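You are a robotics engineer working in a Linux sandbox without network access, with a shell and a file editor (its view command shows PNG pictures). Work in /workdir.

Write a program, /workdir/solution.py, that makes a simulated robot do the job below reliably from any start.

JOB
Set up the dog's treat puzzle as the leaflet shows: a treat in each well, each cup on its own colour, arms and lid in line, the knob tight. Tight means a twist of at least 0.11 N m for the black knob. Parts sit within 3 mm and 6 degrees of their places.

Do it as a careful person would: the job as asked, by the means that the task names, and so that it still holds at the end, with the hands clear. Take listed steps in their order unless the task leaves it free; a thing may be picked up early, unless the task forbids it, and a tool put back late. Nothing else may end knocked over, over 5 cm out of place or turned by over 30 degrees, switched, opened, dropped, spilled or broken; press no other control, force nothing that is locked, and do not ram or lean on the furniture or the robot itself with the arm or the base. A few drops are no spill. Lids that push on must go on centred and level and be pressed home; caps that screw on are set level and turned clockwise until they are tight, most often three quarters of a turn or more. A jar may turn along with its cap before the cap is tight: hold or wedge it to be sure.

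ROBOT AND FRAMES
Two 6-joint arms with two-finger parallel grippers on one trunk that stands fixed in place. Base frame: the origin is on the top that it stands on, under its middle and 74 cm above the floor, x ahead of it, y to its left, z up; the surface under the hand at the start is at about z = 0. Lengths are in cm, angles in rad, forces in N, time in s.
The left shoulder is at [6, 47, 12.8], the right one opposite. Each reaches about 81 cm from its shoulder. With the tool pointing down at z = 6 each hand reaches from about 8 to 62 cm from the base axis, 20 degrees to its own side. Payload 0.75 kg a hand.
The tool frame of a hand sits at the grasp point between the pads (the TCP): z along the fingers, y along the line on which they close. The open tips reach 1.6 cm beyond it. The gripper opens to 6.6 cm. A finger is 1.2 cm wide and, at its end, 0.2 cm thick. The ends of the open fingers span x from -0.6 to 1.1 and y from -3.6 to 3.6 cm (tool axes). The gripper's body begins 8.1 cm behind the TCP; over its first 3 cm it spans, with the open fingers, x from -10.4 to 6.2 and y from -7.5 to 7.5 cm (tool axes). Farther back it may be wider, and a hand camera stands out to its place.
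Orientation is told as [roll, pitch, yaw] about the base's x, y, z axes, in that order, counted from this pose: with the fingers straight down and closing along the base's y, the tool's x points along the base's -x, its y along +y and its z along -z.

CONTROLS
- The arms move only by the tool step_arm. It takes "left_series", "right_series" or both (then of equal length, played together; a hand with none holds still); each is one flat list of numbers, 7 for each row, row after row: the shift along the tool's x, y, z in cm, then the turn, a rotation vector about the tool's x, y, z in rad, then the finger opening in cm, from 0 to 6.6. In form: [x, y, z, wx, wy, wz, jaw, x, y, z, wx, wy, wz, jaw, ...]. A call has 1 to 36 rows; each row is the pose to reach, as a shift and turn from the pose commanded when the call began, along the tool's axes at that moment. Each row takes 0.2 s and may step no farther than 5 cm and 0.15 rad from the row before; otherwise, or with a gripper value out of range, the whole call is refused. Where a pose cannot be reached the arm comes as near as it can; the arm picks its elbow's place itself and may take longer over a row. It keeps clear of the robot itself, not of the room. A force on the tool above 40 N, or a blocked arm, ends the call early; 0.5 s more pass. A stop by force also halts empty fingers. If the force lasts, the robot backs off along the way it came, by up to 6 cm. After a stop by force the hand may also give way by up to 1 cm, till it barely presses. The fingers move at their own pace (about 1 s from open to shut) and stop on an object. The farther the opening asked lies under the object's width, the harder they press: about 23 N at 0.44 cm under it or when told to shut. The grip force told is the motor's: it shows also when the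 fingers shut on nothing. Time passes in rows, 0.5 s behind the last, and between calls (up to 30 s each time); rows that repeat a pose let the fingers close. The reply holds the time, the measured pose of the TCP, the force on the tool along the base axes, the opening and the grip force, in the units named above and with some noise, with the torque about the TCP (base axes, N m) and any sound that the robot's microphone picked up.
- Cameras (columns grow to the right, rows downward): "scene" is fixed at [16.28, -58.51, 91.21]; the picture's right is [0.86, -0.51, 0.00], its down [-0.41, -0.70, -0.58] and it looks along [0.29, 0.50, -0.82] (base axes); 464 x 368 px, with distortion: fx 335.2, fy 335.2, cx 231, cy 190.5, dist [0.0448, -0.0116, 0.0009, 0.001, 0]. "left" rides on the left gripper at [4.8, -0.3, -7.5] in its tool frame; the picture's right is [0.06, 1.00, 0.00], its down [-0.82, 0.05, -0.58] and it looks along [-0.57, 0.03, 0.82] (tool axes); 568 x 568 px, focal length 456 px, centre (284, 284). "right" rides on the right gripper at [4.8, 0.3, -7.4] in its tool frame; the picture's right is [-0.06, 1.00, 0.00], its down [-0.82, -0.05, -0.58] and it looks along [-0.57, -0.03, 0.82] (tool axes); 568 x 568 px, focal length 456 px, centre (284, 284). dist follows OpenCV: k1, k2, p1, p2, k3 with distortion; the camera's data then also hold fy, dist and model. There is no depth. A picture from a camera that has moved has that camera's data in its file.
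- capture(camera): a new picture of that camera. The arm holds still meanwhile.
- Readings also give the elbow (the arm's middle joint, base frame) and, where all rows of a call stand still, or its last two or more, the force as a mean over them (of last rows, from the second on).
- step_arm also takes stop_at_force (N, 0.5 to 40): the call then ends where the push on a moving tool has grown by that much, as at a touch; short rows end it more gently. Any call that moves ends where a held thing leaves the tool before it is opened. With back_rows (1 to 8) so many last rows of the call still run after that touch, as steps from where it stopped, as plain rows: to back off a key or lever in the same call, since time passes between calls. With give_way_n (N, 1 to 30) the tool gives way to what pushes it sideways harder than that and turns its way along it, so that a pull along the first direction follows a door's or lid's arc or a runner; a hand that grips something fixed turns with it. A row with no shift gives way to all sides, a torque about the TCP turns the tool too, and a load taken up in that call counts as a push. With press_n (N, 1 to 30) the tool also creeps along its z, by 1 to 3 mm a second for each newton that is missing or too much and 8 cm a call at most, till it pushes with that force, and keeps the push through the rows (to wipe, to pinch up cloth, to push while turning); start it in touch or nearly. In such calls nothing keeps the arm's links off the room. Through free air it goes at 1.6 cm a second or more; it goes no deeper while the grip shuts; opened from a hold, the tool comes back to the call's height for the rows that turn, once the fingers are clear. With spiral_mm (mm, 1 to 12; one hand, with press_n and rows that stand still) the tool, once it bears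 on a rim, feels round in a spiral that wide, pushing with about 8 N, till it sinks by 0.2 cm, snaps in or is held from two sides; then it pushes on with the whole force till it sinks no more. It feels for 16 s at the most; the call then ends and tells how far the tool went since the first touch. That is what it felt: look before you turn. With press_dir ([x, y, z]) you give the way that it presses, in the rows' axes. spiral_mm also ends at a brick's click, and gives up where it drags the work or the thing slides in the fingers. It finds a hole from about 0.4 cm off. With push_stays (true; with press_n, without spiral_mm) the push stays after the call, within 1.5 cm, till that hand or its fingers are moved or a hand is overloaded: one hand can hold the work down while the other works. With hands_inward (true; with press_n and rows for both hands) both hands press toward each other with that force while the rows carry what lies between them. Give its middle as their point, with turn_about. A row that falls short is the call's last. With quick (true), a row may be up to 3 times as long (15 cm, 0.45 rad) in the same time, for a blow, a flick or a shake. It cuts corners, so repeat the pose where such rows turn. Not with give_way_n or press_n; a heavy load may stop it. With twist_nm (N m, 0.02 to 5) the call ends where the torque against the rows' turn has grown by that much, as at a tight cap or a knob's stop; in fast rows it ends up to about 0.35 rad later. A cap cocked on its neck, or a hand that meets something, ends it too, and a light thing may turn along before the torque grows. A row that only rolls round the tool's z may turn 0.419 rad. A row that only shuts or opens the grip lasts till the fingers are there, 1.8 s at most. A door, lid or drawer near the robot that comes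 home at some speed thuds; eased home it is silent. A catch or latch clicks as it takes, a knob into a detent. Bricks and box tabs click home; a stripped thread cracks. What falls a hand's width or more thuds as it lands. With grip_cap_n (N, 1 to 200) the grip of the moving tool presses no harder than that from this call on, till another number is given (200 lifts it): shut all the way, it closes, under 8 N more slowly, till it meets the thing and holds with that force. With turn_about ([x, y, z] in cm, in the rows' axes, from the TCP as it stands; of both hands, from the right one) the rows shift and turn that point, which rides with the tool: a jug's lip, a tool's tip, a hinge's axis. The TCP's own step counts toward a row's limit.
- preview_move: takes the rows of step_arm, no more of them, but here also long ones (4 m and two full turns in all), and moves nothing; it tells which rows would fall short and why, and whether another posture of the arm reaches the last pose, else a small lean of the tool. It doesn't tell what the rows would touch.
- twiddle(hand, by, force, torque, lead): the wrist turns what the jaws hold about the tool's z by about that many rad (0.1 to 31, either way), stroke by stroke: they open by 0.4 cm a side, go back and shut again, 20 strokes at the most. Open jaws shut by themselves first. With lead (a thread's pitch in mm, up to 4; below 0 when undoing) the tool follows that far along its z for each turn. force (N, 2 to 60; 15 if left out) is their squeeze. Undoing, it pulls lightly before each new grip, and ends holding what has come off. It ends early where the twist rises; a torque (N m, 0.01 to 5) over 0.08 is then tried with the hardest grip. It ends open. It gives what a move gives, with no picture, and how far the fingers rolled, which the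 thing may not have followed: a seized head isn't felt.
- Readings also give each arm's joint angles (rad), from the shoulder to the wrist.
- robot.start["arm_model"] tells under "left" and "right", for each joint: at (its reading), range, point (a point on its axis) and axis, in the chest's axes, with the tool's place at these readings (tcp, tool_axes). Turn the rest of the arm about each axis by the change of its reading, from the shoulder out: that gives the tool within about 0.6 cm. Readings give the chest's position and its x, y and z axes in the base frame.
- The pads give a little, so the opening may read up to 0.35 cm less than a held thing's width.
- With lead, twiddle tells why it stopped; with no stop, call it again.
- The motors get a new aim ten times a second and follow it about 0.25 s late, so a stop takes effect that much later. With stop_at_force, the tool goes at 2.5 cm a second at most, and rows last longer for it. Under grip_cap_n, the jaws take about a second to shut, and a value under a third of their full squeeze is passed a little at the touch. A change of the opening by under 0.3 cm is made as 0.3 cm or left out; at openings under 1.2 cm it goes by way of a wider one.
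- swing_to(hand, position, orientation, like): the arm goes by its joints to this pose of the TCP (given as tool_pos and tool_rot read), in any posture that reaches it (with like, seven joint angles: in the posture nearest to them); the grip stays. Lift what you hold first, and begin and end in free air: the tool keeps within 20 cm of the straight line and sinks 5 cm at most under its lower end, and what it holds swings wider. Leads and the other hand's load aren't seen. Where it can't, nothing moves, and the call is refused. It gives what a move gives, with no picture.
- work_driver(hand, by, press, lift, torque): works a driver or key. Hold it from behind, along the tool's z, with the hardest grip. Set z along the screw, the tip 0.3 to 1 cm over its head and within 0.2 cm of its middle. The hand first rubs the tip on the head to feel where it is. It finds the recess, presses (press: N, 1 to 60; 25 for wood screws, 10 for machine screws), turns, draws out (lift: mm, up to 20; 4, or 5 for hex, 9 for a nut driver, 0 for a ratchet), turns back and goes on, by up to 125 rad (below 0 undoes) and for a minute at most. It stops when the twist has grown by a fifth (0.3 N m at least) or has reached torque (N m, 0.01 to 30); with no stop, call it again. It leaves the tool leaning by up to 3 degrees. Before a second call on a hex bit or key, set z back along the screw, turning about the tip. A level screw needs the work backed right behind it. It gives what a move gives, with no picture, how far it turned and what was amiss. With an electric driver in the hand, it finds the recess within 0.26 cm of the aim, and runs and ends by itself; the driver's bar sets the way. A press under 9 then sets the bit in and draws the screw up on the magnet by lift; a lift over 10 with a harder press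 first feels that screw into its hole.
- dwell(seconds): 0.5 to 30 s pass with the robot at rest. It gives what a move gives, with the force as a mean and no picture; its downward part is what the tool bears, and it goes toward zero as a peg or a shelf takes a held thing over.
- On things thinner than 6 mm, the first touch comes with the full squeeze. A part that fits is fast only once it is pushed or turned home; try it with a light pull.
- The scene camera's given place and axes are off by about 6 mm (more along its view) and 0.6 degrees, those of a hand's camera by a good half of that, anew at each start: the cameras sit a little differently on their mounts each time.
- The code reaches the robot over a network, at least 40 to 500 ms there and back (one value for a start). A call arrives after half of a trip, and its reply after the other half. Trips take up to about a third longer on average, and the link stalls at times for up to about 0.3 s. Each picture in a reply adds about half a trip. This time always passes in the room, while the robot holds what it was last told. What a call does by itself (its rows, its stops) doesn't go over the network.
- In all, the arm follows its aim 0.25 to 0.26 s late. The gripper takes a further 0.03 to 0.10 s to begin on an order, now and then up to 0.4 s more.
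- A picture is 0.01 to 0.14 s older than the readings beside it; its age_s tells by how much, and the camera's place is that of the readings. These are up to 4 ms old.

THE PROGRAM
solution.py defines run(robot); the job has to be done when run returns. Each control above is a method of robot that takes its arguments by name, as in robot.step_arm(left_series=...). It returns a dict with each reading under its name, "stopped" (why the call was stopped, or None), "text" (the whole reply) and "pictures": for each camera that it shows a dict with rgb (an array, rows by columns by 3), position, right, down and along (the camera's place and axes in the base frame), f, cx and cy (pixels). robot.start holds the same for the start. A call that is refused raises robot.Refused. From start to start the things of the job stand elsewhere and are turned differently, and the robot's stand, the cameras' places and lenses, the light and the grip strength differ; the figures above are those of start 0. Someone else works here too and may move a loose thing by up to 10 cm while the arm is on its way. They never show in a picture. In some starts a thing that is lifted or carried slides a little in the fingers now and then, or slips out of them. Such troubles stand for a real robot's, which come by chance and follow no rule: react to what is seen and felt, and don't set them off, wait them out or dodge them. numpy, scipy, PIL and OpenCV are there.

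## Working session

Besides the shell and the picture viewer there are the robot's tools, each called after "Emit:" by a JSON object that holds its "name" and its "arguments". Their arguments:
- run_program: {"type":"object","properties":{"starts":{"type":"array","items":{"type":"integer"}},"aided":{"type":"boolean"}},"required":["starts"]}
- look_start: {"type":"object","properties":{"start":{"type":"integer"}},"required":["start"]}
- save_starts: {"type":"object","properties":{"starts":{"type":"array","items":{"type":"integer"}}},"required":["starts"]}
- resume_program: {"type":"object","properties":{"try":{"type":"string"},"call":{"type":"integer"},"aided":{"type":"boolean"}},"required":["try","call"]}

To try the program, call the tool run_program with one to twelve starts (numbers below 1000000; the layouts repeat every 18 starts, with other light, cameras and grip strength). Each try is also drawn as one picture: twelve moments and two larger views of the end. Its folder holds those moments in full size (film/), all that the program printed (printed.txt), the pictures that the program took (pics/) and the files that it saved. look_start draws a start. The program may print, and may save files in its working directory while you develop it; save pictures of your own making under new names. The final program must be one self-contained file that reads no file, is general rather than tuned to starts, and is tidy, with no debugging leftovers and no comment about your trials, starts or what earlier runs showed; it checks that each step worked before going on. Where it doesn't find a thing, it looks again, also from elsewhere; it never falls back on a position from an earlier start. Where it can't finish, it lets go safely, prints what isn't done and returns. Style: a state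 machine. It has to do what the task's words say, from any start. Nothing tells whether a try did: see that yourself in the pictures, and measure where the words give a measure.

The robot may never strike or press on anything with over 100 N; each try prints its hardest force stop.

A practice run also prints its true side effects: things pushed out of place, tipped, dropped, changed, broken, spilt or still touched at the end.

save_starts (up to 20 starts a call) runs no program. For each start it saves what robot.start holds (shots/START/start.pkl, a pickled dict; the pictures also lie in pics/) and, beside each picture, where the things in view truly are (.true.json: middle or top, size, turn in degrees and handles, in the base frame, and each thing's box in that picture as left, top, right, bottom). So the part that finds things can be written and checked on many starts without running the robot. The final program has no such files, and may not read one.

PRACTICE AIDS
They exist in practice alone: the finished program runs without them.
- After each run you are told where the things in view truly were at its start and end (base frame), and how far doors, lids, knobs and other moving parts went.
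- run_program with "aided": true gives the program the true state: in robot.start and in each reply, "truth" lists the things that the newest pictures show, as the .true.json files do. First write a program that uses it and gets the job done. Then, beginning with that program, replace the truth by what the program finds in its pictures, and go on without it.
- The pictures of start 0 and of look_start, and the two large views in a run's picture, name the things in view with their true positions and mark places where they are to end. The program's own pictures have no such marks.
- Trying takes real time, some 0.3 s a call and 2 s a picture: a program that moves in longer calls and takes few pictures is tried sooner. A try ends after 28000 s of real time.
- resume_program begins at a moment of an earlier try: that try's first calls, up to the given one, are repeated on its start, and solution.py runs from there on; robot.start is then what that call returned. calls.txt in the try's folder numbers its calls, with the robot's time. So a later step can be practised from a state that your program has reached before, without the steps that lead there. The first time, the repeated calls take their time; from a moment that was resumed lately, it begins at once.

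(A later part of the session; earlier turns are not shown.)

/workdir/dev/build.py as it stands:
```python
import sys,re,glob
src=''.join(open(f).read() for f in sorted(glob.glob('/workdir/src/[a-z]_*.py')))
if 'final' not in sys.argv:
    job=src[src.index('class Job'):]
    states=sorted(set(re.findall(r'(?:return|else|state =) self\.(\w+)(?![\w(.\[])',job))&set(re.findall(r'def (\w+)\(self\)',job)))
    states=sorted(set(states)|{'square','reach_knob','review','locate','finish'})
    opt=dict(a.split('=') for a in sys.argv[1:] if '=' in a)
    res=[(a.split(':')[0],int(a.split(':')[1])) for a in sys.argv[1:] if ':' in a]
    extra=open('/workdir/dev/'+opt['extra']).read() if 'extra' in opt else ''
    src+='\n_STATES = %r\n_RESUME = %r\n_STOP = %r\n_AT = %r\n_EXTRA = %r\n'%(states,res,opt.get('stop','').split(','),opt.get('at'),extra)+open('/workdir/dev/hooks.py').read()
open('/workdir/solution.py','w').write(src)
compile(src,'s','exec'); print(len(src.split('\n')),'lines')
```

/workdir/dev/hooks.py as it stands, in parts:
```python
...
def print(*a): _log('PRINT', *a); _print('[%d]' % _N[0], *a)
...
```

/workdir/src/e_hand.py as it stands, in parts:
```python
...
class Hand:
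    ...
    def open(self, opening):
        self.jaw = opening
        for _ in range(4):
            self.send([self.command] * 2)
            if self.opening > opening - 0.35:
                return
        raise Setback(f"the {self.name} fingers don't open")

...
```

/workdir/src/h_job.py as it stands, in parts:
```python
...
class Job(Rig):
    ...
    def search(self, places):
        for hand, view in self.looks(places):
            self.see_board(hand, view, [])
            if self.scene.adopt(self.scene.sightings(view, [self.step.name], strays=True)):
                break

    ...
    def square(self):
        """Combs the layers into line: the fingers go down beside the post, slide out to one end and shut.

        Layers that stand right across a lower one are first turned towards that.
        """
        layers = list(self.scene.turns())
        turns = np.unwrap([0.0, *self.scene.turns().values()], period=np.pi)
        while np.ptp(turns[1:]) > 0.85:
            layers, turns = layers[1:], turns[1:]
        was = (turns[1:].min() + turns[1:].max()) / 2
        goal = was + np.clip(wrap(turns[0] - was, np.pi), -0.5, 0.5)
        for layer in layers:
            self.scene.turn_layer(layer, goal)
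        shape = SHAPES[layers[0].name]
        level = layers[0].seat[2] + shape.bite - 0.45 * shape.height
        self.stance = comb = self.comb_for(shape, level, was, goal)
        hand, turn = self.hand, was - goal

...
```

View /workdir/dev/v.png

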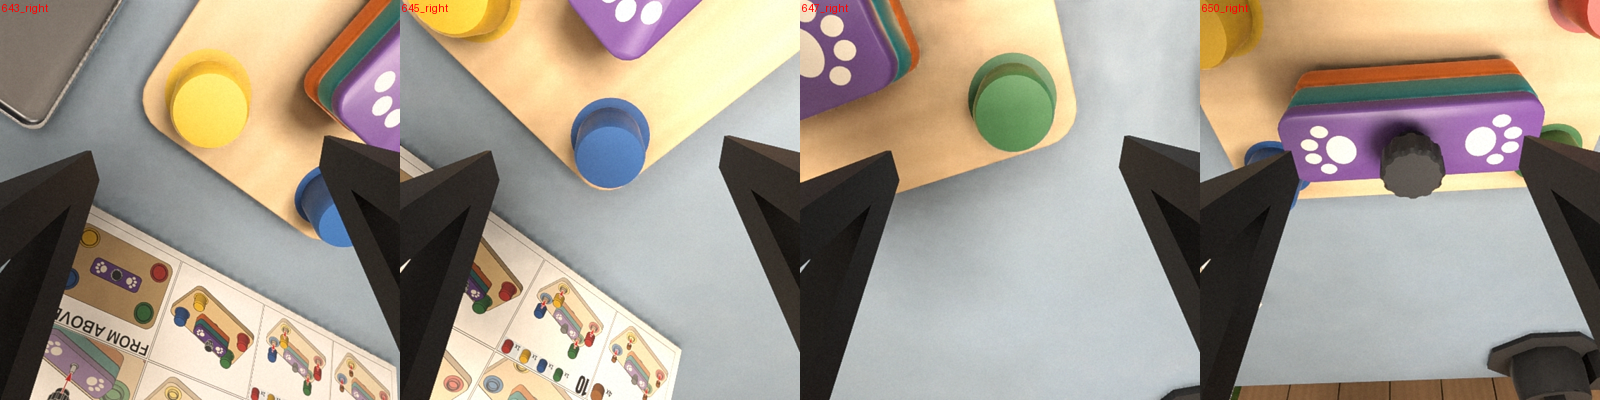

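```bash
cd /workdir && python3 - <<'E'
from PIL import Image, ImageDraw
import glob
def num(p): return int(p.split('/')[-1].split('_')[0])
def pics(s): return sorted(glob.glob(f'runs/047_start{s}/pics/*.png'),key=num)
f=pics(207)[-4:]
g=pics(204); print([p.split('/')[-1][:-4] for p in g if num(p)>280])
W=Image.new('RGB',(4*400,400))
for i,p in enumerate(f):
    im=Image.open(p).convert('RGB').resize((400,400)); ImageDraw.Draw(im).text((2,2),p.split('/')[-1][:-4],fill=(255,0,0))
    W.paste(im,(i*400,0))
W.save('dev/v.png')
g=[p for p in g if 330<num(p)<640][:48]
W=Image.new('RGB',(8*200,6*200))
for i,p in enumerate(g):
    im=Image.open(p).convert('RGB').resize((200,200)); ImageDraw.Draw(im).text((2,2),p.split('/')[-1][:-4],fill=(255,0,0))
    W.paste(im,(i%8*200,i//8*200))
W.save('dev/v1.png')
E
```

```text
['287_left', '292_left', '294_left', '304_left', '308_left', '310_left', '318_left', '322_left', '324_left', '335_left', '338_left', '352_left', '363_left', '374_left', '383_left', '391_left', '410_left', '426_left', '428_left', '438_left', '440_left', '448_left', '451_left', '462_left', '464_left', '476_left', '478_left', '487_left', '489_left', '497_left', '499_left', '509_left', '512_left', '514_left', '516_left', '518_left', '520_left', '522_left', '524_left', '526_left', '528_left', '532_left', '534_left', '536_left', '538_left', '540_left', '542_left', '546_right', '548_right', '556_right', '559_right', '562_right', '567_right', '570_right', '572_right', '577_right', '580_right', '582_right', '593_left', '595_left', '600_left', '604_left', '606_left', '611_left', '614_left', '616_left', '618_left', '620_left', '622_left', '625_left', '627_left', '629_left', '631_left', '633_left', '635_left', '637_left', '639_left', '641_left', '643_left', '645_left', '648_left',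 '650_left', '652_left', '655_left', '657_left', '661_right', '663_right', '666_right', '668_right', '673_right', '677_right', '679_right', '689_right', '691_right', '694_right', '696_right', '698_right', '701_right', '703_right', '708_right', '711_right', '713_right', '720_right', '723_right', '725_right', '732_right', '735_right', '737_right', '743_right', '746_right', '748_right', '754_right', '757_right', '759_right', '770_left', '772_left', '778_left', '782_left', '784_left', '793_left', '797_right', '799_right', '807_right', '811_right', '813_right', '823_left', '825_left', '831_left', '834_left', '836_left', '844_left', '848_right', '850_right', '857_right', '860_right', '862_right', '870_right', '872_right', '875_left', '877_left', '881_right', '883_right']
```

View /workdir/dev/v.png

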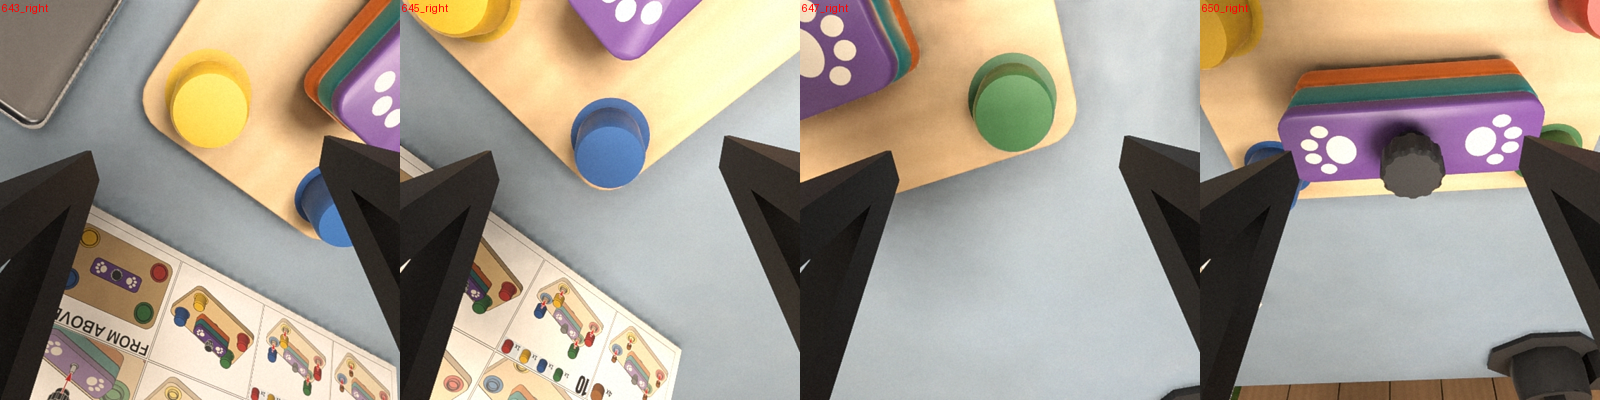

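View /workdir/dev/v1.png

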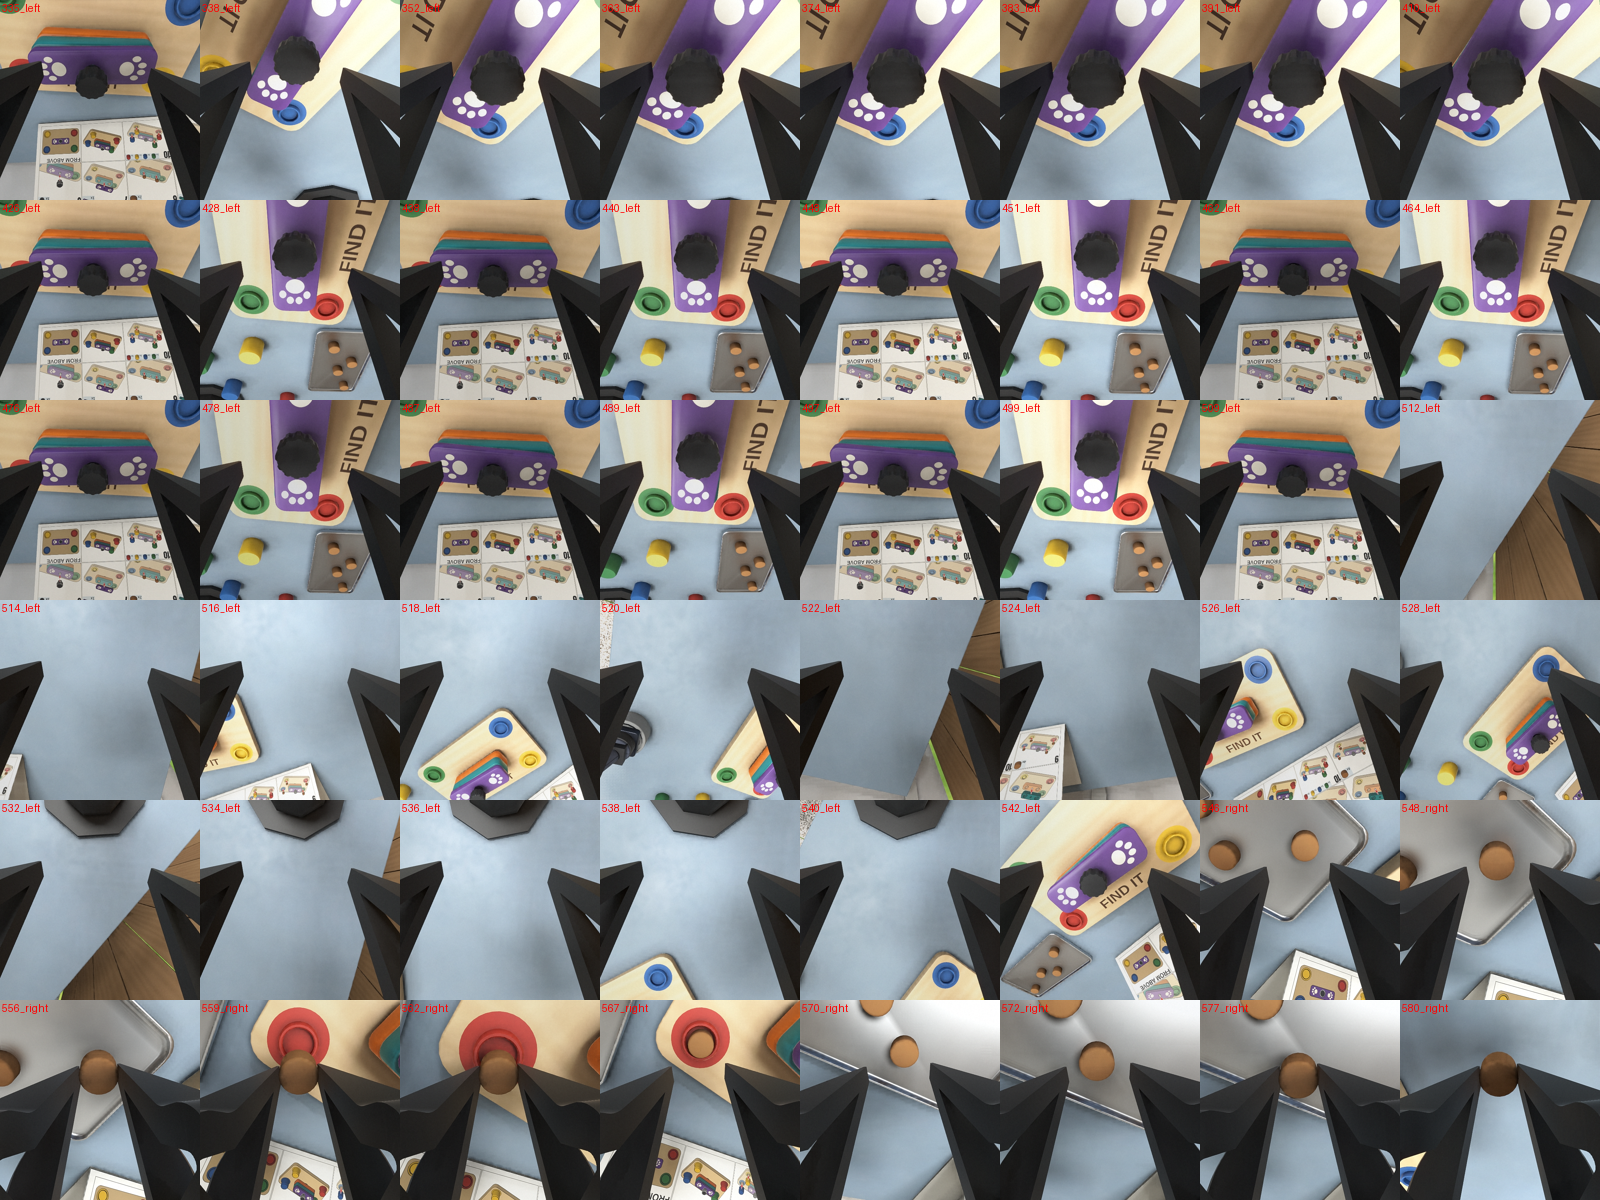

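```bash
cd /workdir && for d in runs/03[5-9]_* runs/04[0-6]_*; do [ -f $d/log.txt ] && echo "$(basename $d) $(grep -c ' square' $d/log.txt)"; done | awk '{c[$2]++; if($2>1) l=l" "$1":"$2} END{for(k in c) print k,c[k]; print l}'; cat dev/hooks.py | head -90; grep -n -A3 -B2 ' square' runs/046_start190/log.txt | cut -c1-220 | head -40
```

```text
0 76



# ======== development hooks ========
import pickle as _pk, time as _tm, traceback as _tb
np.set_printoptions(precision=2, suppress=True, linewidth=200)
_L = []; _V = []; _T = {}; _N = [0]; _S = []
def _log(*a):
    _L.append('%4d ' % _N[0] + ' '.join(str(x) for x in a))
class _Rob:
    def __init__(s, r): s.r = r; s.start = r.start; s.Refused = r.Refused
    def __getattr__(s, n):
        f = getattr(s.r, n)
        def g(**k):
            out = f(**k); _N[0] += 1
            if n == 'capture': out['pictures'][k['camera']]['call'] = _N[0]
            if out.get('truth'): _T['last'] = out['truth']
            if n not in ('capture', 'preview_move'):
                _T['time'] = out.get('time')
                t = out['text']; odd = [l for l in t.split('\n') if not l.startswith(('left joints', 'right joints')) and not l.startswith(('time', 'left_', 'right_', 'chest', 'truth')) and l.strip()]
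                if odd: _log('   TEXT', n, ' / '.join(odd)[:400])
            elif n == 'preview_move' and 'every row is in reach' not in out: _log('   PREVIEW', out['text'][:300])
            return out
        return g
_ALL = {**SHAPES, 'board': BOARD, 'sunk': SUNK_TREAT, **{n + '/' + str(i): s for n, l in TIPPED.items() for i, s in enumerate(l)}}
def _sname(shape): return next((n for n, s in _ALL.items() if s.hull is shape.hull), None)
def _flat(o, memo):
    if id(o) in memo: return ('ref', id(o))
    if isinstance(o, (list, tuple)): return ('seq', type(o).__name__, [_flat(x, memo) for x in o])
    if isinstance(o, dict): return ('dict', [(_flat(k, memo), _flat(v, memo)) for k, v in o.items() if not (isinstance(k, str) and k == 'rgb')])
    if isinstance(o, _Rob): return ('robot',)
    if isinstance(o, Shape): return ('val', _sname(o))
    if hasattr(o, '__self__'): return ('meth', _flat(o.__self__, memo), o.__name__)
    if type(o).__name__ in ('Job', 'Hand', 'Arm', 'Calibration', 'Scene', 'Part', 'Step', 'Stance', 'Friction'):
        memo[id(o)] = o; return ('obj', id(o), type(o).__name__, _flat(o.__dict__, memo))
    if isinstance(o, np.ndarray):
        if o.size > 3000: return ('val', _big.setdefault(o.tobytes(), o.copy()))
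        return ('val', o.copy())
    return ('val', o)
_big = {}
def _unflat(f, robot, memo):
    _SH = {**SHAPES, **{n + '/' + str(i): s for n, l in TIPPED.items() for i, s in enumerate(l)}}
    k = f[0]
    if k == 'ref': return memo[f[1]]
    if k == 'seq': return {'list': list, 'tuple': tuple}[f[1]](_unflat(x, robot, memo) for x in f[2])
    if k == 'dict': return {_unflat(a, robot, memo): _unflat(b, robot, memo) for a, b in f[1]}
    if k == 'robot': return robot
    if k == 'meth': return getattr(_unflat(f[1], robot, memo), f[2])
    if k == 'obj':
        o = memo[f[1]] = object.__new__(globals()[f[2]]); o.__dict__.update(_unflat(f[3], robot, memo))
        if f[2] == 'Hand' and 'mount_shift' in o.__dict__: o.mount_error = np.r_[o.__dict__.pop('mount_shift'), 0, 0, 0]
        if f[2] == 'Part': o.shape = _SH[o.__dict__.get('shape') or o.name]
        return o
    return f[1].copy() if isinstance(f[1], np.ndarray) else f[1]
def _wrap(cls, name, after=None, before=None):
    if not hasattr(cls, name): return
    f = getattr(cls, name)
    def g(s, *a, **k):
        b = before(s, *a, **k) if before else None
        out = f(s, *a, **k)
        if after: after(s, out, b, *a, **k)
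        return out
    g.__name__ = name; setattr(cls, name, g)
_J = []
class _Stop(BaseException): pass
def _state(name):
    def before(j):
        if name in _STOP and _S: raise _Stop
        if not _J: _J.append(j)
        if not _OFF: _S.append((_N[0], name, _flat(j, {})))
        st = j.stance
        _log(name.upper(), '%s %s' % (j.step.name, j.step.where) if name in ('locate', 'square') else '', ('%s yaw %.2f tilt %.2f along %.1f cost %.2f spot %s' % (st.hand.name, st.yaw, st.tilt, st.along, st.cost, j.spot and j.spot[0])) if name in ('approach', 'lower', 'grip_knob') else '')
    _wrap(Job, name, before=before)
_OFF = False
for _n in _STATES: _state(_n)
def _ff(f): return 'None' if f is None else 'seen %.2f match %.2f tw %s %s' % (f.seen, f.match, f.twist[:3], np.degrees(f.twist[3:]).round(1))
_F = []
_fs = fit_shape
def fit_shape(view, shape, *a, **k):
    f = _fs(view, shape, *a, **k); _F[:] = [f]
    if hasattr(view, 'rec'): view.rec['fits'].append((_sname(shape), f.pose, f.match, f.seen, view.camera))
    return f
def _view(h, v, b, pic):
    v.rec = dict(call=pic.get('call'), hand=h.name, pic={k: x for k, x in pic.items() if k != 'rgb'}, gains=h.gains, reading=v.reading, tool=v.tool, camera=v.camera, opening=h.opening, fits=[], truth=_T.get('last')); _V.append(v.rec)
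_wrap(Hand, 'view', _view)
_wrap(Hand, 'learn_camera', lambda h, o, b, p: _log('  camera', h.name, o, h.gains, h.mount_error[:3], np.degrees(h.mount_error[3:])))
_wrap(Hand, 'settle', lambda h, o, b, pose, point, *a, **k: _log('  settle n=%d' % (_N[0] - b), apply(pose, point) - apply(h.tool, point), 'bias', (h.friction.state[:6] * 1000).round(0)), lambda h, *a, **k: _N[0])
_wrap(Hand, 'nudge', lambda h, o, b, pose, point, *a, **k: _log('    nudge', 'z %.2f' % apply(pose, point)[2], 'miss', apply(pose, point) - apply(h.tool, point), 'ang %.1f' % np.degrees(norm(rlog(pose[1].T @ h.tool[1]))), 'T' * bool(k.get('touching'))))
for _n in ('shut', 'open'): _wrap(Hand, _n, lambda h, o, b, *a, **k: _log('  jaw', a, h.opening, 'calls', _N[0] - b, 'tips %.2f' % tip_level(h.tool)), lambda *a: _N[0])
_wrap(Job, 'see_board', lambda j, o, b, *a, **k: _log('  board', a[0].name, 'OK' if o else 'FAIL', _ff(_F[0] if _F else None), 'slack %.3f' % _F[0].slack(10.) if _F else '', j.calibration.state[-3:-1], '%.1f' % np.degrees(j.calibration.state[-1])), lambda j, *a, **k: _F.clear())
_wrap(Hand, 'measure_load', lambda h, o, b, *a, **k: _log('  load', 'seen %.2f match %.2f' % (o.seen, o.match), 'd', h.load.pose[0] - b[0], np.degrees(rlog(h.load.pose[1] @ b[1].T)).round(1), 'at', h.load.pose[0], 'open', h.opening), lambda h, *a, **k: h.load.pose)
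```

```bash
cd /workdir && for d in runs/03[5-9]_* runs/04[0-6]_*; do [ -f $d/log.txt ] && echo "$(basename $d) $(grep -c ' SQUARE' $d/log.txt)"; done | awk '{c[$2]++; if($2>1) l=l" "$1":"$2} END{for(k in c) print k,c[k]; print l}'; sed -n 90,140p dev/hooks.py | cut -c1-260; for d in runs/04[0-6]_*; do [ -f $d/log.txt ] && grep -q ' SQUARE' $d/log.txt && { echo == $d; grep -i 'SQUARE\|turns\|layers' $d/log.txt | uniq | grep -B1 -A1 SQUARE | cut -c1-120; }; done | head -150
```

```text
0 56
1 8
2 8
3 2
4 1
5 1
 035_start127:2 035_start130:2 036_start134:5 036_start138:2 039_start149:2 040_start151:4 040_start155:2 040_start156:2 040_start158:2 042_start155:2 044_start162:3 046_start187:3
_wrap(Hand, 'measure_load', lambda h, o, b, *a, **k: _log('  load', 'seen %.2f match %.2f' % (o.seen, o.match), 'd', h.load.pose[0] - b[0], np.degrees(rlog(h.load.pose[1] @ b[1].T)).round(1), 'at', h.load.pose[0], 'open', h.opening), lambda h, *a, **k: h.load.
_wrap(Job, 'inspect', lambda j, o, b, step, *a, **k: _log('  inspect', step.name, 'seen %.2f match %.2f' % (o.seen, o.match), 'off', compose(invert(j.scene.seat(step)), o.pose)[0], 'yaw %.1f +-%.1f' % (np.degrees(wrap(heading(o.pose[1]) - heading(j.scene.board
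_wrap(Scene, 'adopt', lambda s, o, b, sg: sg and len(sg) < 12 and _log('  adopt', [(_sname(p.shape), p.pose[0].round(1).tolist(), 'yaw %.0f lean %.0f' % (np.degrees(heading(p.pose[1])), np.degrees(lean(p.pose[1])))) for _, p in sg]))
_wrap(Job, 'refit', lambda j, o, b, *a: _log('  refit', _sname(o.shape), _ff(o)))
_wrap(Job, 'take_stock', lambda j, o, b: _log('  stock', [(p.name, p.pose[0].round(1).tolist()) for p in j.scene.loose], len(j.scene.walls)))
_wrap(Job, 'swing_round', lambda j, o, b, yaw: _log('    swing', '%.2f' % yaw, 'twist %.2f' % j.hand.twist, j.hand.tool[0]))
_wrap(Hand, 'feel_twist', lambda h, o, b: _log('    felt %.2f' % o))
_print = print
def print(*a): _log('PRINT', *a); _print('[%d]' % _N[0], *a)
def _defaults(r):
    ri = Rig.__init__; Rig.__init__ = lambda s, r: None
    try: return Job(r).__dict__
    finally: Rig.__init__ = ri
def run(robot):
    r = _Rob(robot); t0 = _tm.time()
    try:
        if _RESUME:
            best = None
            for _run, _call in _RESUME:
                D = _pk.load(open('/workdir/runs/%s/log.pkl' % _run, 'rb'))
                for n, name, f in [s for s in D['S'] if s[0] == _call][-1 if not _AT else 0:]:
                    if _AT and name != _AT: continue
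                    j = _unflat(f, r, {}); d = sum(norm(h.reading[0] - robot.start[h.name + '_tool_pos']) for h in j.hands)
                    if best is None or d < best[0]: best = d, j, n, name, _run
            d, j, n, name, _run = best; _print('resumed', _run, n, name, 'd %.2f' % d)
            for k, v in _defaults(r).items(): j.__dict__.setdefault(k, v)
            _N[0] = n; _sv = Job.survey; Job.survey = lambda s: (setattr(Job, 'survey', _sv), getattr(s, name))[1]
            _x = '/workdir/dev/extra.py'
            if _EXTRA: exec(_EXTRA, globals())
            j.run()
        else:
            if _EXTRA: exec(_EXTRA, globals())
            Job(r).run()
    except _Stop: _print('stop')
    except Exception: _log(_tb.format_exc()); _print(_tb.format_exc()[-1500:])
    finally:
        open('log.txt', 'w').write('\n'.join(_L) + '\n'); _pk.dump(dict(V=_V, S=_S), open('log.pkl', 'wb'))
        _print('calls', _N[0], 'robot time', _T.get('time'), 'real %.0f' % (_tm.time() - t0))
_wrap(Job, 'is_on_thread', lambda j, o, b: _log('  thread', o, 'knob', apply(invert(j.scene.board), apply(j.hand.tool, j.part.pose[0])), 'reading %.2f' % j.underside()))
_wrap(Hand, 'feel_for_hole', lambda h, o, b: _log('  spiral'))

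def _true(j, tag, name, pose, tool):
    T = _T.get('last') or []
    T = T['things'] if isinstance(T, dict) else T
    for t in T:
        if t['name'] == 'puzzle board': _T['board'] = t
    b = _T.get('board')
    if not b: return
    mid = apply(pose, [0, 0, SHAPES[name].height / 2]); yaw = heading(j.scene.board[1])
    B = upright(*b['centre'][:2], 0.0, yaw + wrap(np.radians(b['yaw']) - yaw, np.pi))
    ts = [apply(j.scene.board, apply(invert(B), t['centre'])) for t in T if all(w in t['name'] for w in name.split())]
== runs/040_start151
 341 SQUARE orange arm on the post 
 353 SQUARE orange arm on the post 
 449 SQUARE orange arm on the post 
 459 SQUARE orange arm on the post 
== runs/040_start155
 281 SQUARE orange arm on the post 
 384 SQUARE orange arm on the post 
== runs/040_start156
 271 SQUARE orange arm on the post 
 434 SQUARE orange arm on the post 
== runs/040_start157
 464 SQUARE orange arm on the post 
== runs/040_start158
 592 SQUARE orange arm on the post 
 606 SQUARE orange arm on the post 
== runs/042_start155
 676 SQUARE orange arm on the post 
 957 SQUARE orange arm on the post 
== runs/044_start162
 475 SQUARE orange arm on the post 
 492 SQUARE orange arm on the post 
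 509 SQUARE orange arm on the post 
== runs/045_start184
 381 SQUARE orange arm on the post 
== runs/046_start187
 359 SQUARE orange arm on the post 
 370 SQUARE orange arm on the post 
 561 SQUARE orange arm on the post 
== runs/046_start191
 344 SQUARE orange arm on the post 
== runs/046_start193
 292 SQUARE orange arm on the post 
```

```bash
cd /workdir && for d in $(ls -d runs/03[5-9]_* runs/04[0-6]_*); do [ -f $d/log.txt ] && grep -q ' SQUARE' $d/log.txt && { echo == $d; python3 - $d <<'E'
import sys,re
L=open(sys.argv[1]+'/log.txt').read().split('\n')
t={};tight=False;pend=None;out=[]
for l in L:
    m=re.search(r'inspect (orange arm|teal arm|lid) seen ([\d.]+) match ([\d.]+).*yaw (-?[\d.]+) \+-([\d.]+)',l)
    if m and float(m[2])>.12 and float(m[3])>.65 and float(m[5])<.3: t[m[1]]=float(m[4])
    if 'felt' in l: tight=True
    if pend and 'jaw (6.0' in l: pend+=' open '+l.split(')')[1].split()[0]+' tips '+l.split()[-1]
    if pend and 'NEXT_STEP' in l: print(pend,'->',list(t.values())); pend=None
    if ' SQUARE' in l: pend='%s %s %s'%(l.split()[0],'T' if tight else '-',list(t.values()))
E
}; done
```

```text
== runs/035_start127
375 T [0.1, -11.8, -54.1] open 4.8 tips 4.58 -> [-3.2, -3.2, -5.6]
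386 T [-3.2, -3.2, -5.6] open 4.78 tips 4.42 -> [-0.1, -0.3, -2.8]
== runs/035_start130
377 T [-1.3, -1.6, 10.8] open 4.79 tips 4.42 -> [-0.7, -2.2, 2.2]
391 T [-0.7, -2.2, 2.2] open 4.79 tips 4.38 -> [-1.4, -1.7, -0.4]
== runs/036_start134
236 - [11.6] open 4.81 tips 4.54 -> [2.0]
333 - [10.3] open 4.78 tips 4.46 -> [2.8]
390 - [41.3] open 4.78 tips 4.56 -> [13.6]
402 - [13.6] open 4.76 tips 4.44 -> [1.4]
734 - [20.7] open 4.76 tips 4.67 -> [1.2]
== runs/036_start136
403 T [-0.9, -1.2, 9.0] open 4.78 tips 4.43 -> [-0.8, -1.8, -2.5]
== runs/036_start138
368 T [0.1, 4.5, -42.6] open 4.79 tips 4.51 -> [1.2, 1.1, -2.8]
383 T [1.2, 1.1, -2.8] open 4.78 tips 4.36 -> [0.3, 0.3, 1.4]
== runs/036_start139
424 T [-1.1, -2.2, 13.3] open 4.78 tips 4.74 -> [0.1, 0.5, -1.9]
== runs/039_start144
375 T [-1.2, -2.0, 17.0] open 4.77 tips 4.43 -> [-1.0, -1.8, -3.3]
== runs/039_start148
357 T [5.8, -0.5, 0.6] open 4.79 tips 4.46 -> [-1.6, -2.4, -1.8]
== runs/039_start149
390 T [0.2, 1.0, -8.5] open 4.77 tips 4.49 -> [-0.4, -1.8, 2.0]
426 T [-1.4, -2.9, 1.6] open 4.78 tips 4.40 -> [0.0, -0.5, 1.7]
== runs/040_start151
341 - [-0.1, -10.7, -72.5] open 4.78 tips 8.33 -> [-7.9, -9.8, -44.4]
353 - [-7.9, -9.8, -44.4] open 4.83 tips 4.39 -> [-2.5, -2.3, -4.4]
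449 T [-2.2, -2.2, -4.2] open 4.81 tips 4.44 -> [-2.0, -1.9, -4.0]
459 T [-2.0, -1.9, -4.0] open 4.78 tips 4.43 -> [-0.2, -1.0, -0.3]
== runs/040_start155
281 - [0.1, -1.4, 13.0] open 4.77 tips 4.30 -> [-0.3, 1.0, -3.3]
384 T [-0.3, 1.0, -3.3] open 4.8 tips 4.43 -> [0.4, 2.6, -0.8]
== runs/040_start156
271 - [0.3, 0.1, 9.7] open 4.77 tips 4.31 -> [0.5, -0.5, 3.4]
434 T [0.4, -0.5, 3.8] open 4.77 tips 4.45 -> [0.7, 0.6, 1.4]
== runs/040_start157
464 T [-1.1, -1.5, 7.6] open 4.78 tips 4.34 -> [-0.0, -1.2, -1.3]
== runs/040_start158
592 T [-0.4, -5.3, 45.6] open 4.79 tips 8.48 -> [-5.9, -6.5, 18.4]
606 T [-5.9, -6.5, 18.4] open 4.79 tips 4.44 -> [-0.3, -0.7, 0.7]
== runs/042_start155
676 T [-3.0, -2.2, 37.0] open 4.8 tips 4.53 -> [0.2, 0.2, 3.6]
957 T [-1.8, -1.7, 31.6] open 4.77 tips 4.33 -> [1.0, 2.3, 3.3]
== runs/044_start162
475 T [6.7, 7.3, -45.1] open 4.75 tips 8.59 -> [8.7, 9.3, -16.8]
492 T [8.7, 9.3, -16.8] open 4.8 tips 4.45 -> [-1.1, 0.1, -4.2]
509 T [-1.1, 0.1, -4.2] open 4.77 tips 4.40 -> [0.2, -0.8, -3.4]
== runs/045_start184
381 T [-1.5, -2.4, 16.4] open 4.77 tips 4.44 -> [-0.2, -1.4, -0.5]
== runs/046_start187
359 T [-0.5, -1.0, 9.6] open 4.77 tips 4.46 -> [-0.2, -2.2, 2.0]
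370 T [-0.2, -2.2, 2.0] open 4.8 tips 4.41 -> [1.3, 0.1, 3.7]
561 T [1.3, 0.1, 4.2] open 4.77 tips 4.42 -> [-0.4, -0.1, 2.9]
== runs/046_start191
344 T [0.2, -0.4, 3.6] open 4.77 tips 4.31 -> [-0.5, -1.2, 2.7]
== runs/046_start193
292 - [-0.4, 0.2, 13.6] open 4.78 tips 4.25 -> [-0.5, 1.2, -2.3]
```

```bash
cd /workdir && cp solution.py old/final_v12.py && python3 - <<'E'
p='src/h_job.py'
s=open(p).read()
a='''        Layers that stand right across a lower one are first turned towards that.
        """
        layers = list(self.scene.turns())
        turns = np.unwrap([0.0, *self.scene.turns().values()], period=np.pi)
        while np.ptp(turns[1:]) > 0.85:
            layers, turns = layers[1:], turns[1:]
'''
b='''        Layers that stand right across a lower one are first turned towards that. The fingers shut
        closest at their tips, so for a small turn these stay at the lowest layer that needs it.
        """
        layers = list(self.scene.turns())
        turns = np.unwrap([0.0, *self.scene.turns().values()], period=np.pi)
        while np.ptp(turns[1:]) > 0.85:
            layers, turns = layers[1:], turns[1:]
        while np.ptp(turns) < 2 * self.ASKEW and abs(turns[1]) < self.ASKEW / 2:
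            layers, turns = layers[1:], np.delete(turns, 1)
'''
assert s.count(a)==1
open(p,'w').write(s.replace(a,b))
E
python3 dev/build.py 046_start191:344 046_start187:370 046_start187:561 040_start155:384 040_start156:434 044_start162:509 040_start151:449 at=square stop=locate,review; head -3 runs/046_start191/calls.txt; sed -n 342,347p runs/046_start191/calls.txt
```

```text
2349 lines
1 5.2 s step_arm
2 9.7 s step_arm
3 11.0 s step_arm
342 538.9 s step_arm
343 541.5 s step_arm
344 541.6 s capture
345 546.7 s step_arm
346 546.8 s capture
347 548.3 s step_arm
```

Emit:
{"name": "resume_program", "arguments": {"try": "046_start191", "call": 344}}

```text
start 191: the program ran to its end; ended at 566 s after 10 calls; force stops 0; side effects: none; picture: runs/048_start191/film.png
truly, at the start (base frame, cm): puzzle board middle [35.6, 5.5, 5.2], turned 60.0 degrees; red puzzle cup middle [27.6, -40.5, 1.9], turned -61.0 degrees; yellow puzzle cup middle [49.1, -47.6, 1.9], turned -154.0 degrees; blue puzzle cup middle [22.1, -28.8, 1.9], turned -106.0 degrees; green puzzle cup middle [28.9, -17.5, 1.9], turned -8.0 degrees; white spacer middle [61.9, 35.9, 0.5], turned 151.0 degrees; orange puzzle arm middle [43.6, 36.2, 1.2], turned -72.0 degrees; teal puzzle arm middle [30.8, 33.4, 1.2], turned -122.0 degrees; purple puzzle lid middle [51.7, 49.4, 0.6], turned 169.0 degrees; round dog treat middle [38.0, -22.2, 1.2], turned -83.0 degrees; round dog treat middle [38.3, -27.4, 1.2], turned -83.0 degrees; round dog treat middle [39.0, -32.5, 1.2], turned -83.0 degrees; round dog treat middle [39.4, -38.1, 1.2], turned -83.0 degrees; round dog treat middle [43.4, -21.1, 1.2], turned -83.0 degrees; round dog treat middle [43.6, -26.8, 1.2], turned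 -83.0 degrees; round dog treat middle [44.7, -32.0, 1.2], turned -83.0 degrees
truly, at the end (base frame, cm): puzzle board middle [35.7, 5.5, 5.2], turned 60.0 degrees; red puzzle cup middle [27.6, -40.5, 1.9], turned -61.0 degrees; yellow puzzle cup middle [49.1, -47.6, 1.9], turned -154.0 degrees; blue puzzle cup middle [22.1, -28.8, 1.9], turned -106.0 degrees; orange puzzle arm middle [35.6, 5.5, 4.4], turned -120.0 degrees; teal puzzle arm middle [35.6, 5.6, 6.7], turned 59.0 degrees; purple puzzle lid middle [35.7, 5.5, 8.4], turned 62.0 degrees; black knob middle [35.7, 5.5, 10.5], turned -130.0 degrees; leaflet middle [66.5, 2.6, 13.3], turned -90.0 degrees; steel treat tray middle [41.4, -29.7, 0.5], turned -83.0 degrees
resumed 046_start191 344 square d 0.38
stop
calls 354 robot time 566.0 real 42
```

Emit:
{"name": "resume_program", "arguments": {"try": "046_start187", "call": 370}}

```text
start 187: the program ran to its end; ended at 611 s after 11 calls; force stops 0; side effects: none; picture: runs/049_start187/film.png
truly, at the start (base frame, cm): puzzle board middle [35.2, -0.3, 5.2], turned -169.0 degrees; red puzzle cup middle [52.1, -53.0, 1.9], turned -4.0 degrees; yellow puzzle cup middle [36.4, -31.5, 1.9], turned -167.0 degrees; blue puzzle cup middle [26.3, -26.6, 1.9], turned 22.0 degrees; green puzzle cup middle [36.2, -49.7, 1.9], turned -74.0 degrees; white spacer middle [28.7, 44.1, 0.5], turned 177.0 degrees; orange puzzle arm middle [44.4, 26.4, 1.2], turned -92.0 degrees; teal puzzle arm middle [27.7, 30.6, 1.2], turned 3.0 degrees; purple puzzle lid middle [60.7, 32.1, 0.6], turned 88.0 degrees; round dog treat middle [45.5, -24.6, 1.2], turned -90.0 degrees; round dog treat middle [45.2, -29.8, 1.2], turned -90.0 degrees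; round dog treat middle [45.2, -34.9, 1.2], turned -90.0 degrees; round dog treat middle [45.0, -40.6, 1.2], turned -90.0 degrees; round dog treat middle [51.0, -24.1, 1.2], turned -90.0 degrees; round dog treat middle [50.5, -29.9, 1.2], turned -90.0 degrees; round dog treat middle [51.0, -35.2, 1.2], turned -90.0 degrees
truly, at the end (base frame, cm): puzzle board middle [35.2, -0.3, 5.2], turned -169.0 degrees; red puzzle cup middle [52.1, -53.0, 1.9], turned -4.0 degrees; yellow puzzle cup middle [36.4, -31.5, 1.9], turned -167.0 degrees; blue puzzle cup middle [26.3, -26.6, 1.9], turned 22.0 degrees; green puzzle cup middle [36.2, -49.7, 1.9], turned -74.0 degrees; white spacer middle [35.2, -0.3, 2.8], turned 127.0 degrees; orange puzzle arm middle [35.2, -0.2, 4.4], turned 11.0 degrees; teal puzzle arm middle [35.2, -0.2, 6.7], turned 10.0 degrees; purple puzzle lid middle [35.3, -0.3, 8.4], turned -170.0 degrees; round dog treat middle [45.5, -24.6, 1.2], turned -90.0 degrees; round dog treat middle [45.2, -29.8, 1.2], turned -90.0 degrees; round dog treat middle [51.0, -24.1, 1.2], turned -90.0 degrees; round dog treat middle [51.0, -35.2, 1.2], turned -90.0 degrees; black knob middle [35.2, -0.3, 10.5], turned 109.0 degrees; leaflet middle [66.6, -0.4, 13.3], turned -89.0 degrees; steel treat tray middle [48.0, -32.5, 0.5], turned -90.0 degrees
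resumed 046_start187 370 square d 0.32
stop
calls 381 robot time 611.0 real 51
```

Emit:
{"name": "resume_program", "arguments": {"try": "046_start187", "call": 561}}

```text
start 187: the program ran to its end; ended at 900 s after 14 calls; force stops 0; side effects: none; picture: runs/050_start187/film.png
truly, at the start (base frame, cm): puzzle board middle [35.2, -0.3, 5.2], turned -169.0 degrees; red puzzle cup middle [52.1, -53.0, 1.9], turned -4.0 degrees; yellow puzzle cup middle [36.4, -31.5, 1.9], turned -167.0 degrees; blue puzzle cup middle [26.3, -26.6, 1.9], turned 22.0 degrees; green puzzle cup middle [36.2, -49.7, 1.9], turned -74.0 degrees; white spacer middle [28.7, 44.1, 0.5], turned 177.0 degrees; orange puzzle arm middle [44.4, 26.4, 1.2], turned -92.0 degrees; teal puzzle arm middle [27.7, 30.6, 1.2], turned 3.0 degrees; purple puzzle lid middle [60.7, 32.1, 0.6], turned 88.0 degrees; round dog treat middle [45.5, -24.6, 1.2], turned -90.0 degrees; round dog treat middle [45.2, -29.8, 1.2], turned -90.0 degrees; round dog treat middle [45.2, -34.9, 1.2], turned -90.0 degrees; round dog treat middle [45.0, -40.6, 1.2], turned -90.0 degrees; round dog treat middle [51.0, -24.1, 1.2], turned -90.0 degrees; round dog treat middle [50.5, -29.9, 1.2], turned -90.0 degrees; round dog treat middle [51.0, -35.2, 1.2], turned -90.0 degrees
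truly, at the end (base frame, cm): puzzle board middle [35.2, -0.3, 5.2], turned -169.0 degrees; red puzzle cup middle [45.4, 7.9, 4.2], turned 89.0 degrees; yellow puzzle cup middle [36.4, -31.5, 1.9], turned -167.0 degrees; blue puzzle cup middle [26.3, -26.6, 1.9], turned 22.0 degrees; green puzzle cup middle [36.2, -49.7, 1.9], turned -74.0 degrees; white spacer middle [35.2, -0.3, 2.8], turned 126.0 degrees; orange puzzle arm middle [35.2, -0.2, 4.4], turned 11.0 degrees; teal puzzle arm middle [35.3, -0.3, 6.7], turned 9.0 degrees; purple puzzle lid middle [35.2, -0.3, 8.4], turned -170.0 degrees; round dog treat middle [47.6, -4.3, 3.1], turned -58.0 degrees; round dog treat middle [25.1, -8.5, 3.1], turned -80.0 degrees; round dog treat middle [22.7, 3.8, 3.1], turned -46.0 degrees; black knob middle [35.2, -0.3, 10.5], turned 109.0 degrees; leaflet middle [66.6, -0.4, 13.3], turned -89.0 degrees; steel treat tray middle [48.0, -32.5, 0.5], turned -90.0 degrees
resumed 046_start187 561 square d 0.33
stop
calls 575 robot time 899.7 real 53
```

```bash
cd /workdir; ls -d runs/04[89]* runs/05*; for d in runs/048_start191 runs/049_start187 runs/050_start187; do echo == $d; grep -v 'nudge\|board' $d/log.txt | cut -c1-170; done
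```

```text
runs/048_start191
runs/049_start187
runs/050_start187
== runs/048_start191
 344 SQUARE orange arm on the post 
 347   settle n=1 [ 0.09 -0.03  0.19] bias [-3. -7.  7. -2. -6. -4.]
 349   settle n=0 [0.02 0.01 0.13] bias [-2. -6.  3. -2. -2. -5.]
 350   jaw (6.0,) 4.77 calls 1 tips 8.31
 351   jaw (6.6,) 6.58 calls 1 tips 8.33
 352 SEE_STACK  
 354   inspect lid seen 0.53 match 1.00 off [ 0.01 -0.06  0.09] yaw 1.9 +-0.1
 354   inspect teal arm seen 0.23 match 1.00 off [-0.03  0.02  0.03] yaw -0.9 +-0.1
 354   inspect orange arm seen 0.23 match 0.96 off [-0.01 -0.02  0.05] yaw -0.1 +-0.1
 354 NEXT_STEP  
== runs/049_start187
 370 SQUARE orange arm on the post 
 373   settle n=1 [-0.04 -0.08 -0.01] bias [  0. -10.  30.   5. -20.   0.]
 376   settle n=1 [ 0.03 -0.03  0.22] bias [ 1. -1. 14.  4. -9.  2.]
 377   jaw (6.0,) 4.77 calls 1 tips 6.55
 378   jaw (6.6,) 6.56 calls 1 tips 6.57
 379 SEE_STACK  
 381   inspect lid seen 0.56 match 1.00 off [-0.01  0.09  0.07] yaw -0.7 +-0.1
 381   inspect teal arm seen 0.21 match 0.98 off [ 0.01 -0.03  0.04] yaw -0.2 +-0.1
 381   inspect orange arm seen 0.21 match 1.00 off [ 0.03 -0.02  0.03] yaw 1.0 +-0.1
 381 NEXT_STEP  
== runs/050_start187
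 561 SQUARE orange arm on the post 
 567   settle n=1 [ 0.   -0.01 -0.07] bias [ -5.  -3.  19.   2. -13.   3.]
 570   settle n=1 [0.03 0.08 0.07] bias [-2.  0. 11.  4. -7.  2.]
 571   jaw (6.0,) 4.77 calls 1 tips 8.36
 572   jaw (6.6,) 6.56 calls 1 tips 8.38
 573 SEE_STACK  
 575   inspect lid seen 0.55 match 1.00 off [0.03 0.06 0.08] yaw -0.1 +-0.1
 575   inspect teal arm seen 0.20 match 1.00 off [-0.04 -0.01  0.03] yaw -1.2 +-0.1
 575   inspect orange arm seen 0.21 match 1.00 off [-0.01 -0.03  0.03] yaw 0.2 +-0.1
 575 NEXT_STEP  
```

```bash
cd /workdir && python3 dev/build.py stop=approach
```

```text
2349 lines
```

Emit:
{"name": "run_program", "arguments": {"starts": [204]}}

```text
start 204: the program ran to its end; ended at 104 s after 47 calls; force stops 0; side effects: none; picture: runs/051_start204/film.png
truly, at the start (base frame, cm): puzzle board middle [36.6, 3.8, 5.2], turned 80.0 degrees; red puzzle cup middle [30.5, -45.0, 1.9], turned 157.0 degrees; blue puzzle cup middle [16.2, -36.5, 1.9], turned -93.0 degrees; green puzzle cup middle [13.0, -23.3, 1.9], turned -173.0 degrees; white spacer middle [26.6, 43.4, 0.5], turned 173.0 degrees; orange puzzle arm middle [47.8, 33.5, 1.2], turned -92.0 degrees; teal puzzle arm middle [31.0, 29.1, 1.2], turned -37.0 degrees; purple puzzle lid middle [61.3, 42.9, 0.6], turned 80.0 degrees; round dog treat middle [43.0, -20.6, 1.2], turned -96.0 degrees; round dog treat middle [42.2, -25.8, 1.2], turned -96.0 degrees; round dog treat middle [41.8, -30.9, 1.2], turned -96.0 degrees; round dog treat middle [41.0, -36.4, 1.2], turned -96.0 degrees; round dog treat middle [48.6, -20.7, 1.2], turned -96.0 degrees; round dog treat middle [47.5, -26.4, 1.2], turned -96.0 degrees; round dog treat middle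 [47.5, -31.7, 1.2], turned -96.0 degrees; round dog treat middle [46.9, -37.3, 1.2], turned -96.0 degrees
truly, at the end (base frame, cm): puzzle board middle [36.6, 3.8, 5.2], turned 80.0 degrees; red puzzle cup middle [30.5, -45.0, 1.9], turned 157.0 degrees; yellow puzzle cup middle [25.5, -19.9, 1.9], turned -167.0 degrees; blue puzzle cup middle [16.2, -36.5, 1.9], turned -93.0 degrees; white spacer middle [26.6, 43.4, 0.5], turned 173.0 degrees; orange puzzle arm middle [47.8, 33.5, 1.2], turned -92.0 degrees; teal puzzle arm middle [31.0, 29.1, 1.2], turned -37.0 degrees; purple puzzle lid middle [61.3, 42.9, 0.6], turned 80.0 degrees; round dog treat middle [43.0, -20.6, 1.2], turned -96.0 degrees; round dog treat middle [42.2, -25.8, 1.2], turned -96.0 degrees; round dog treat middle [41.0, -36.4, 1.2], turned -96.0 degrees; round dog treat middle [48.6, -20.7, 1.2], turned -96.0 degrees; round dog treat middle [47.5, -26.4, 1.2], turned -96.0 degrees; round dog treat middle [47.5, -31.7, 1.2], turned -96.0 degrees; black knob middle [42.9, 54.6, 1.4], turned 59.0 degrees; leaflet middle [66.4, 7.7, 13.3], turned -90.0 degrees
stop
calls 47 robot time 103.4 real 105
```

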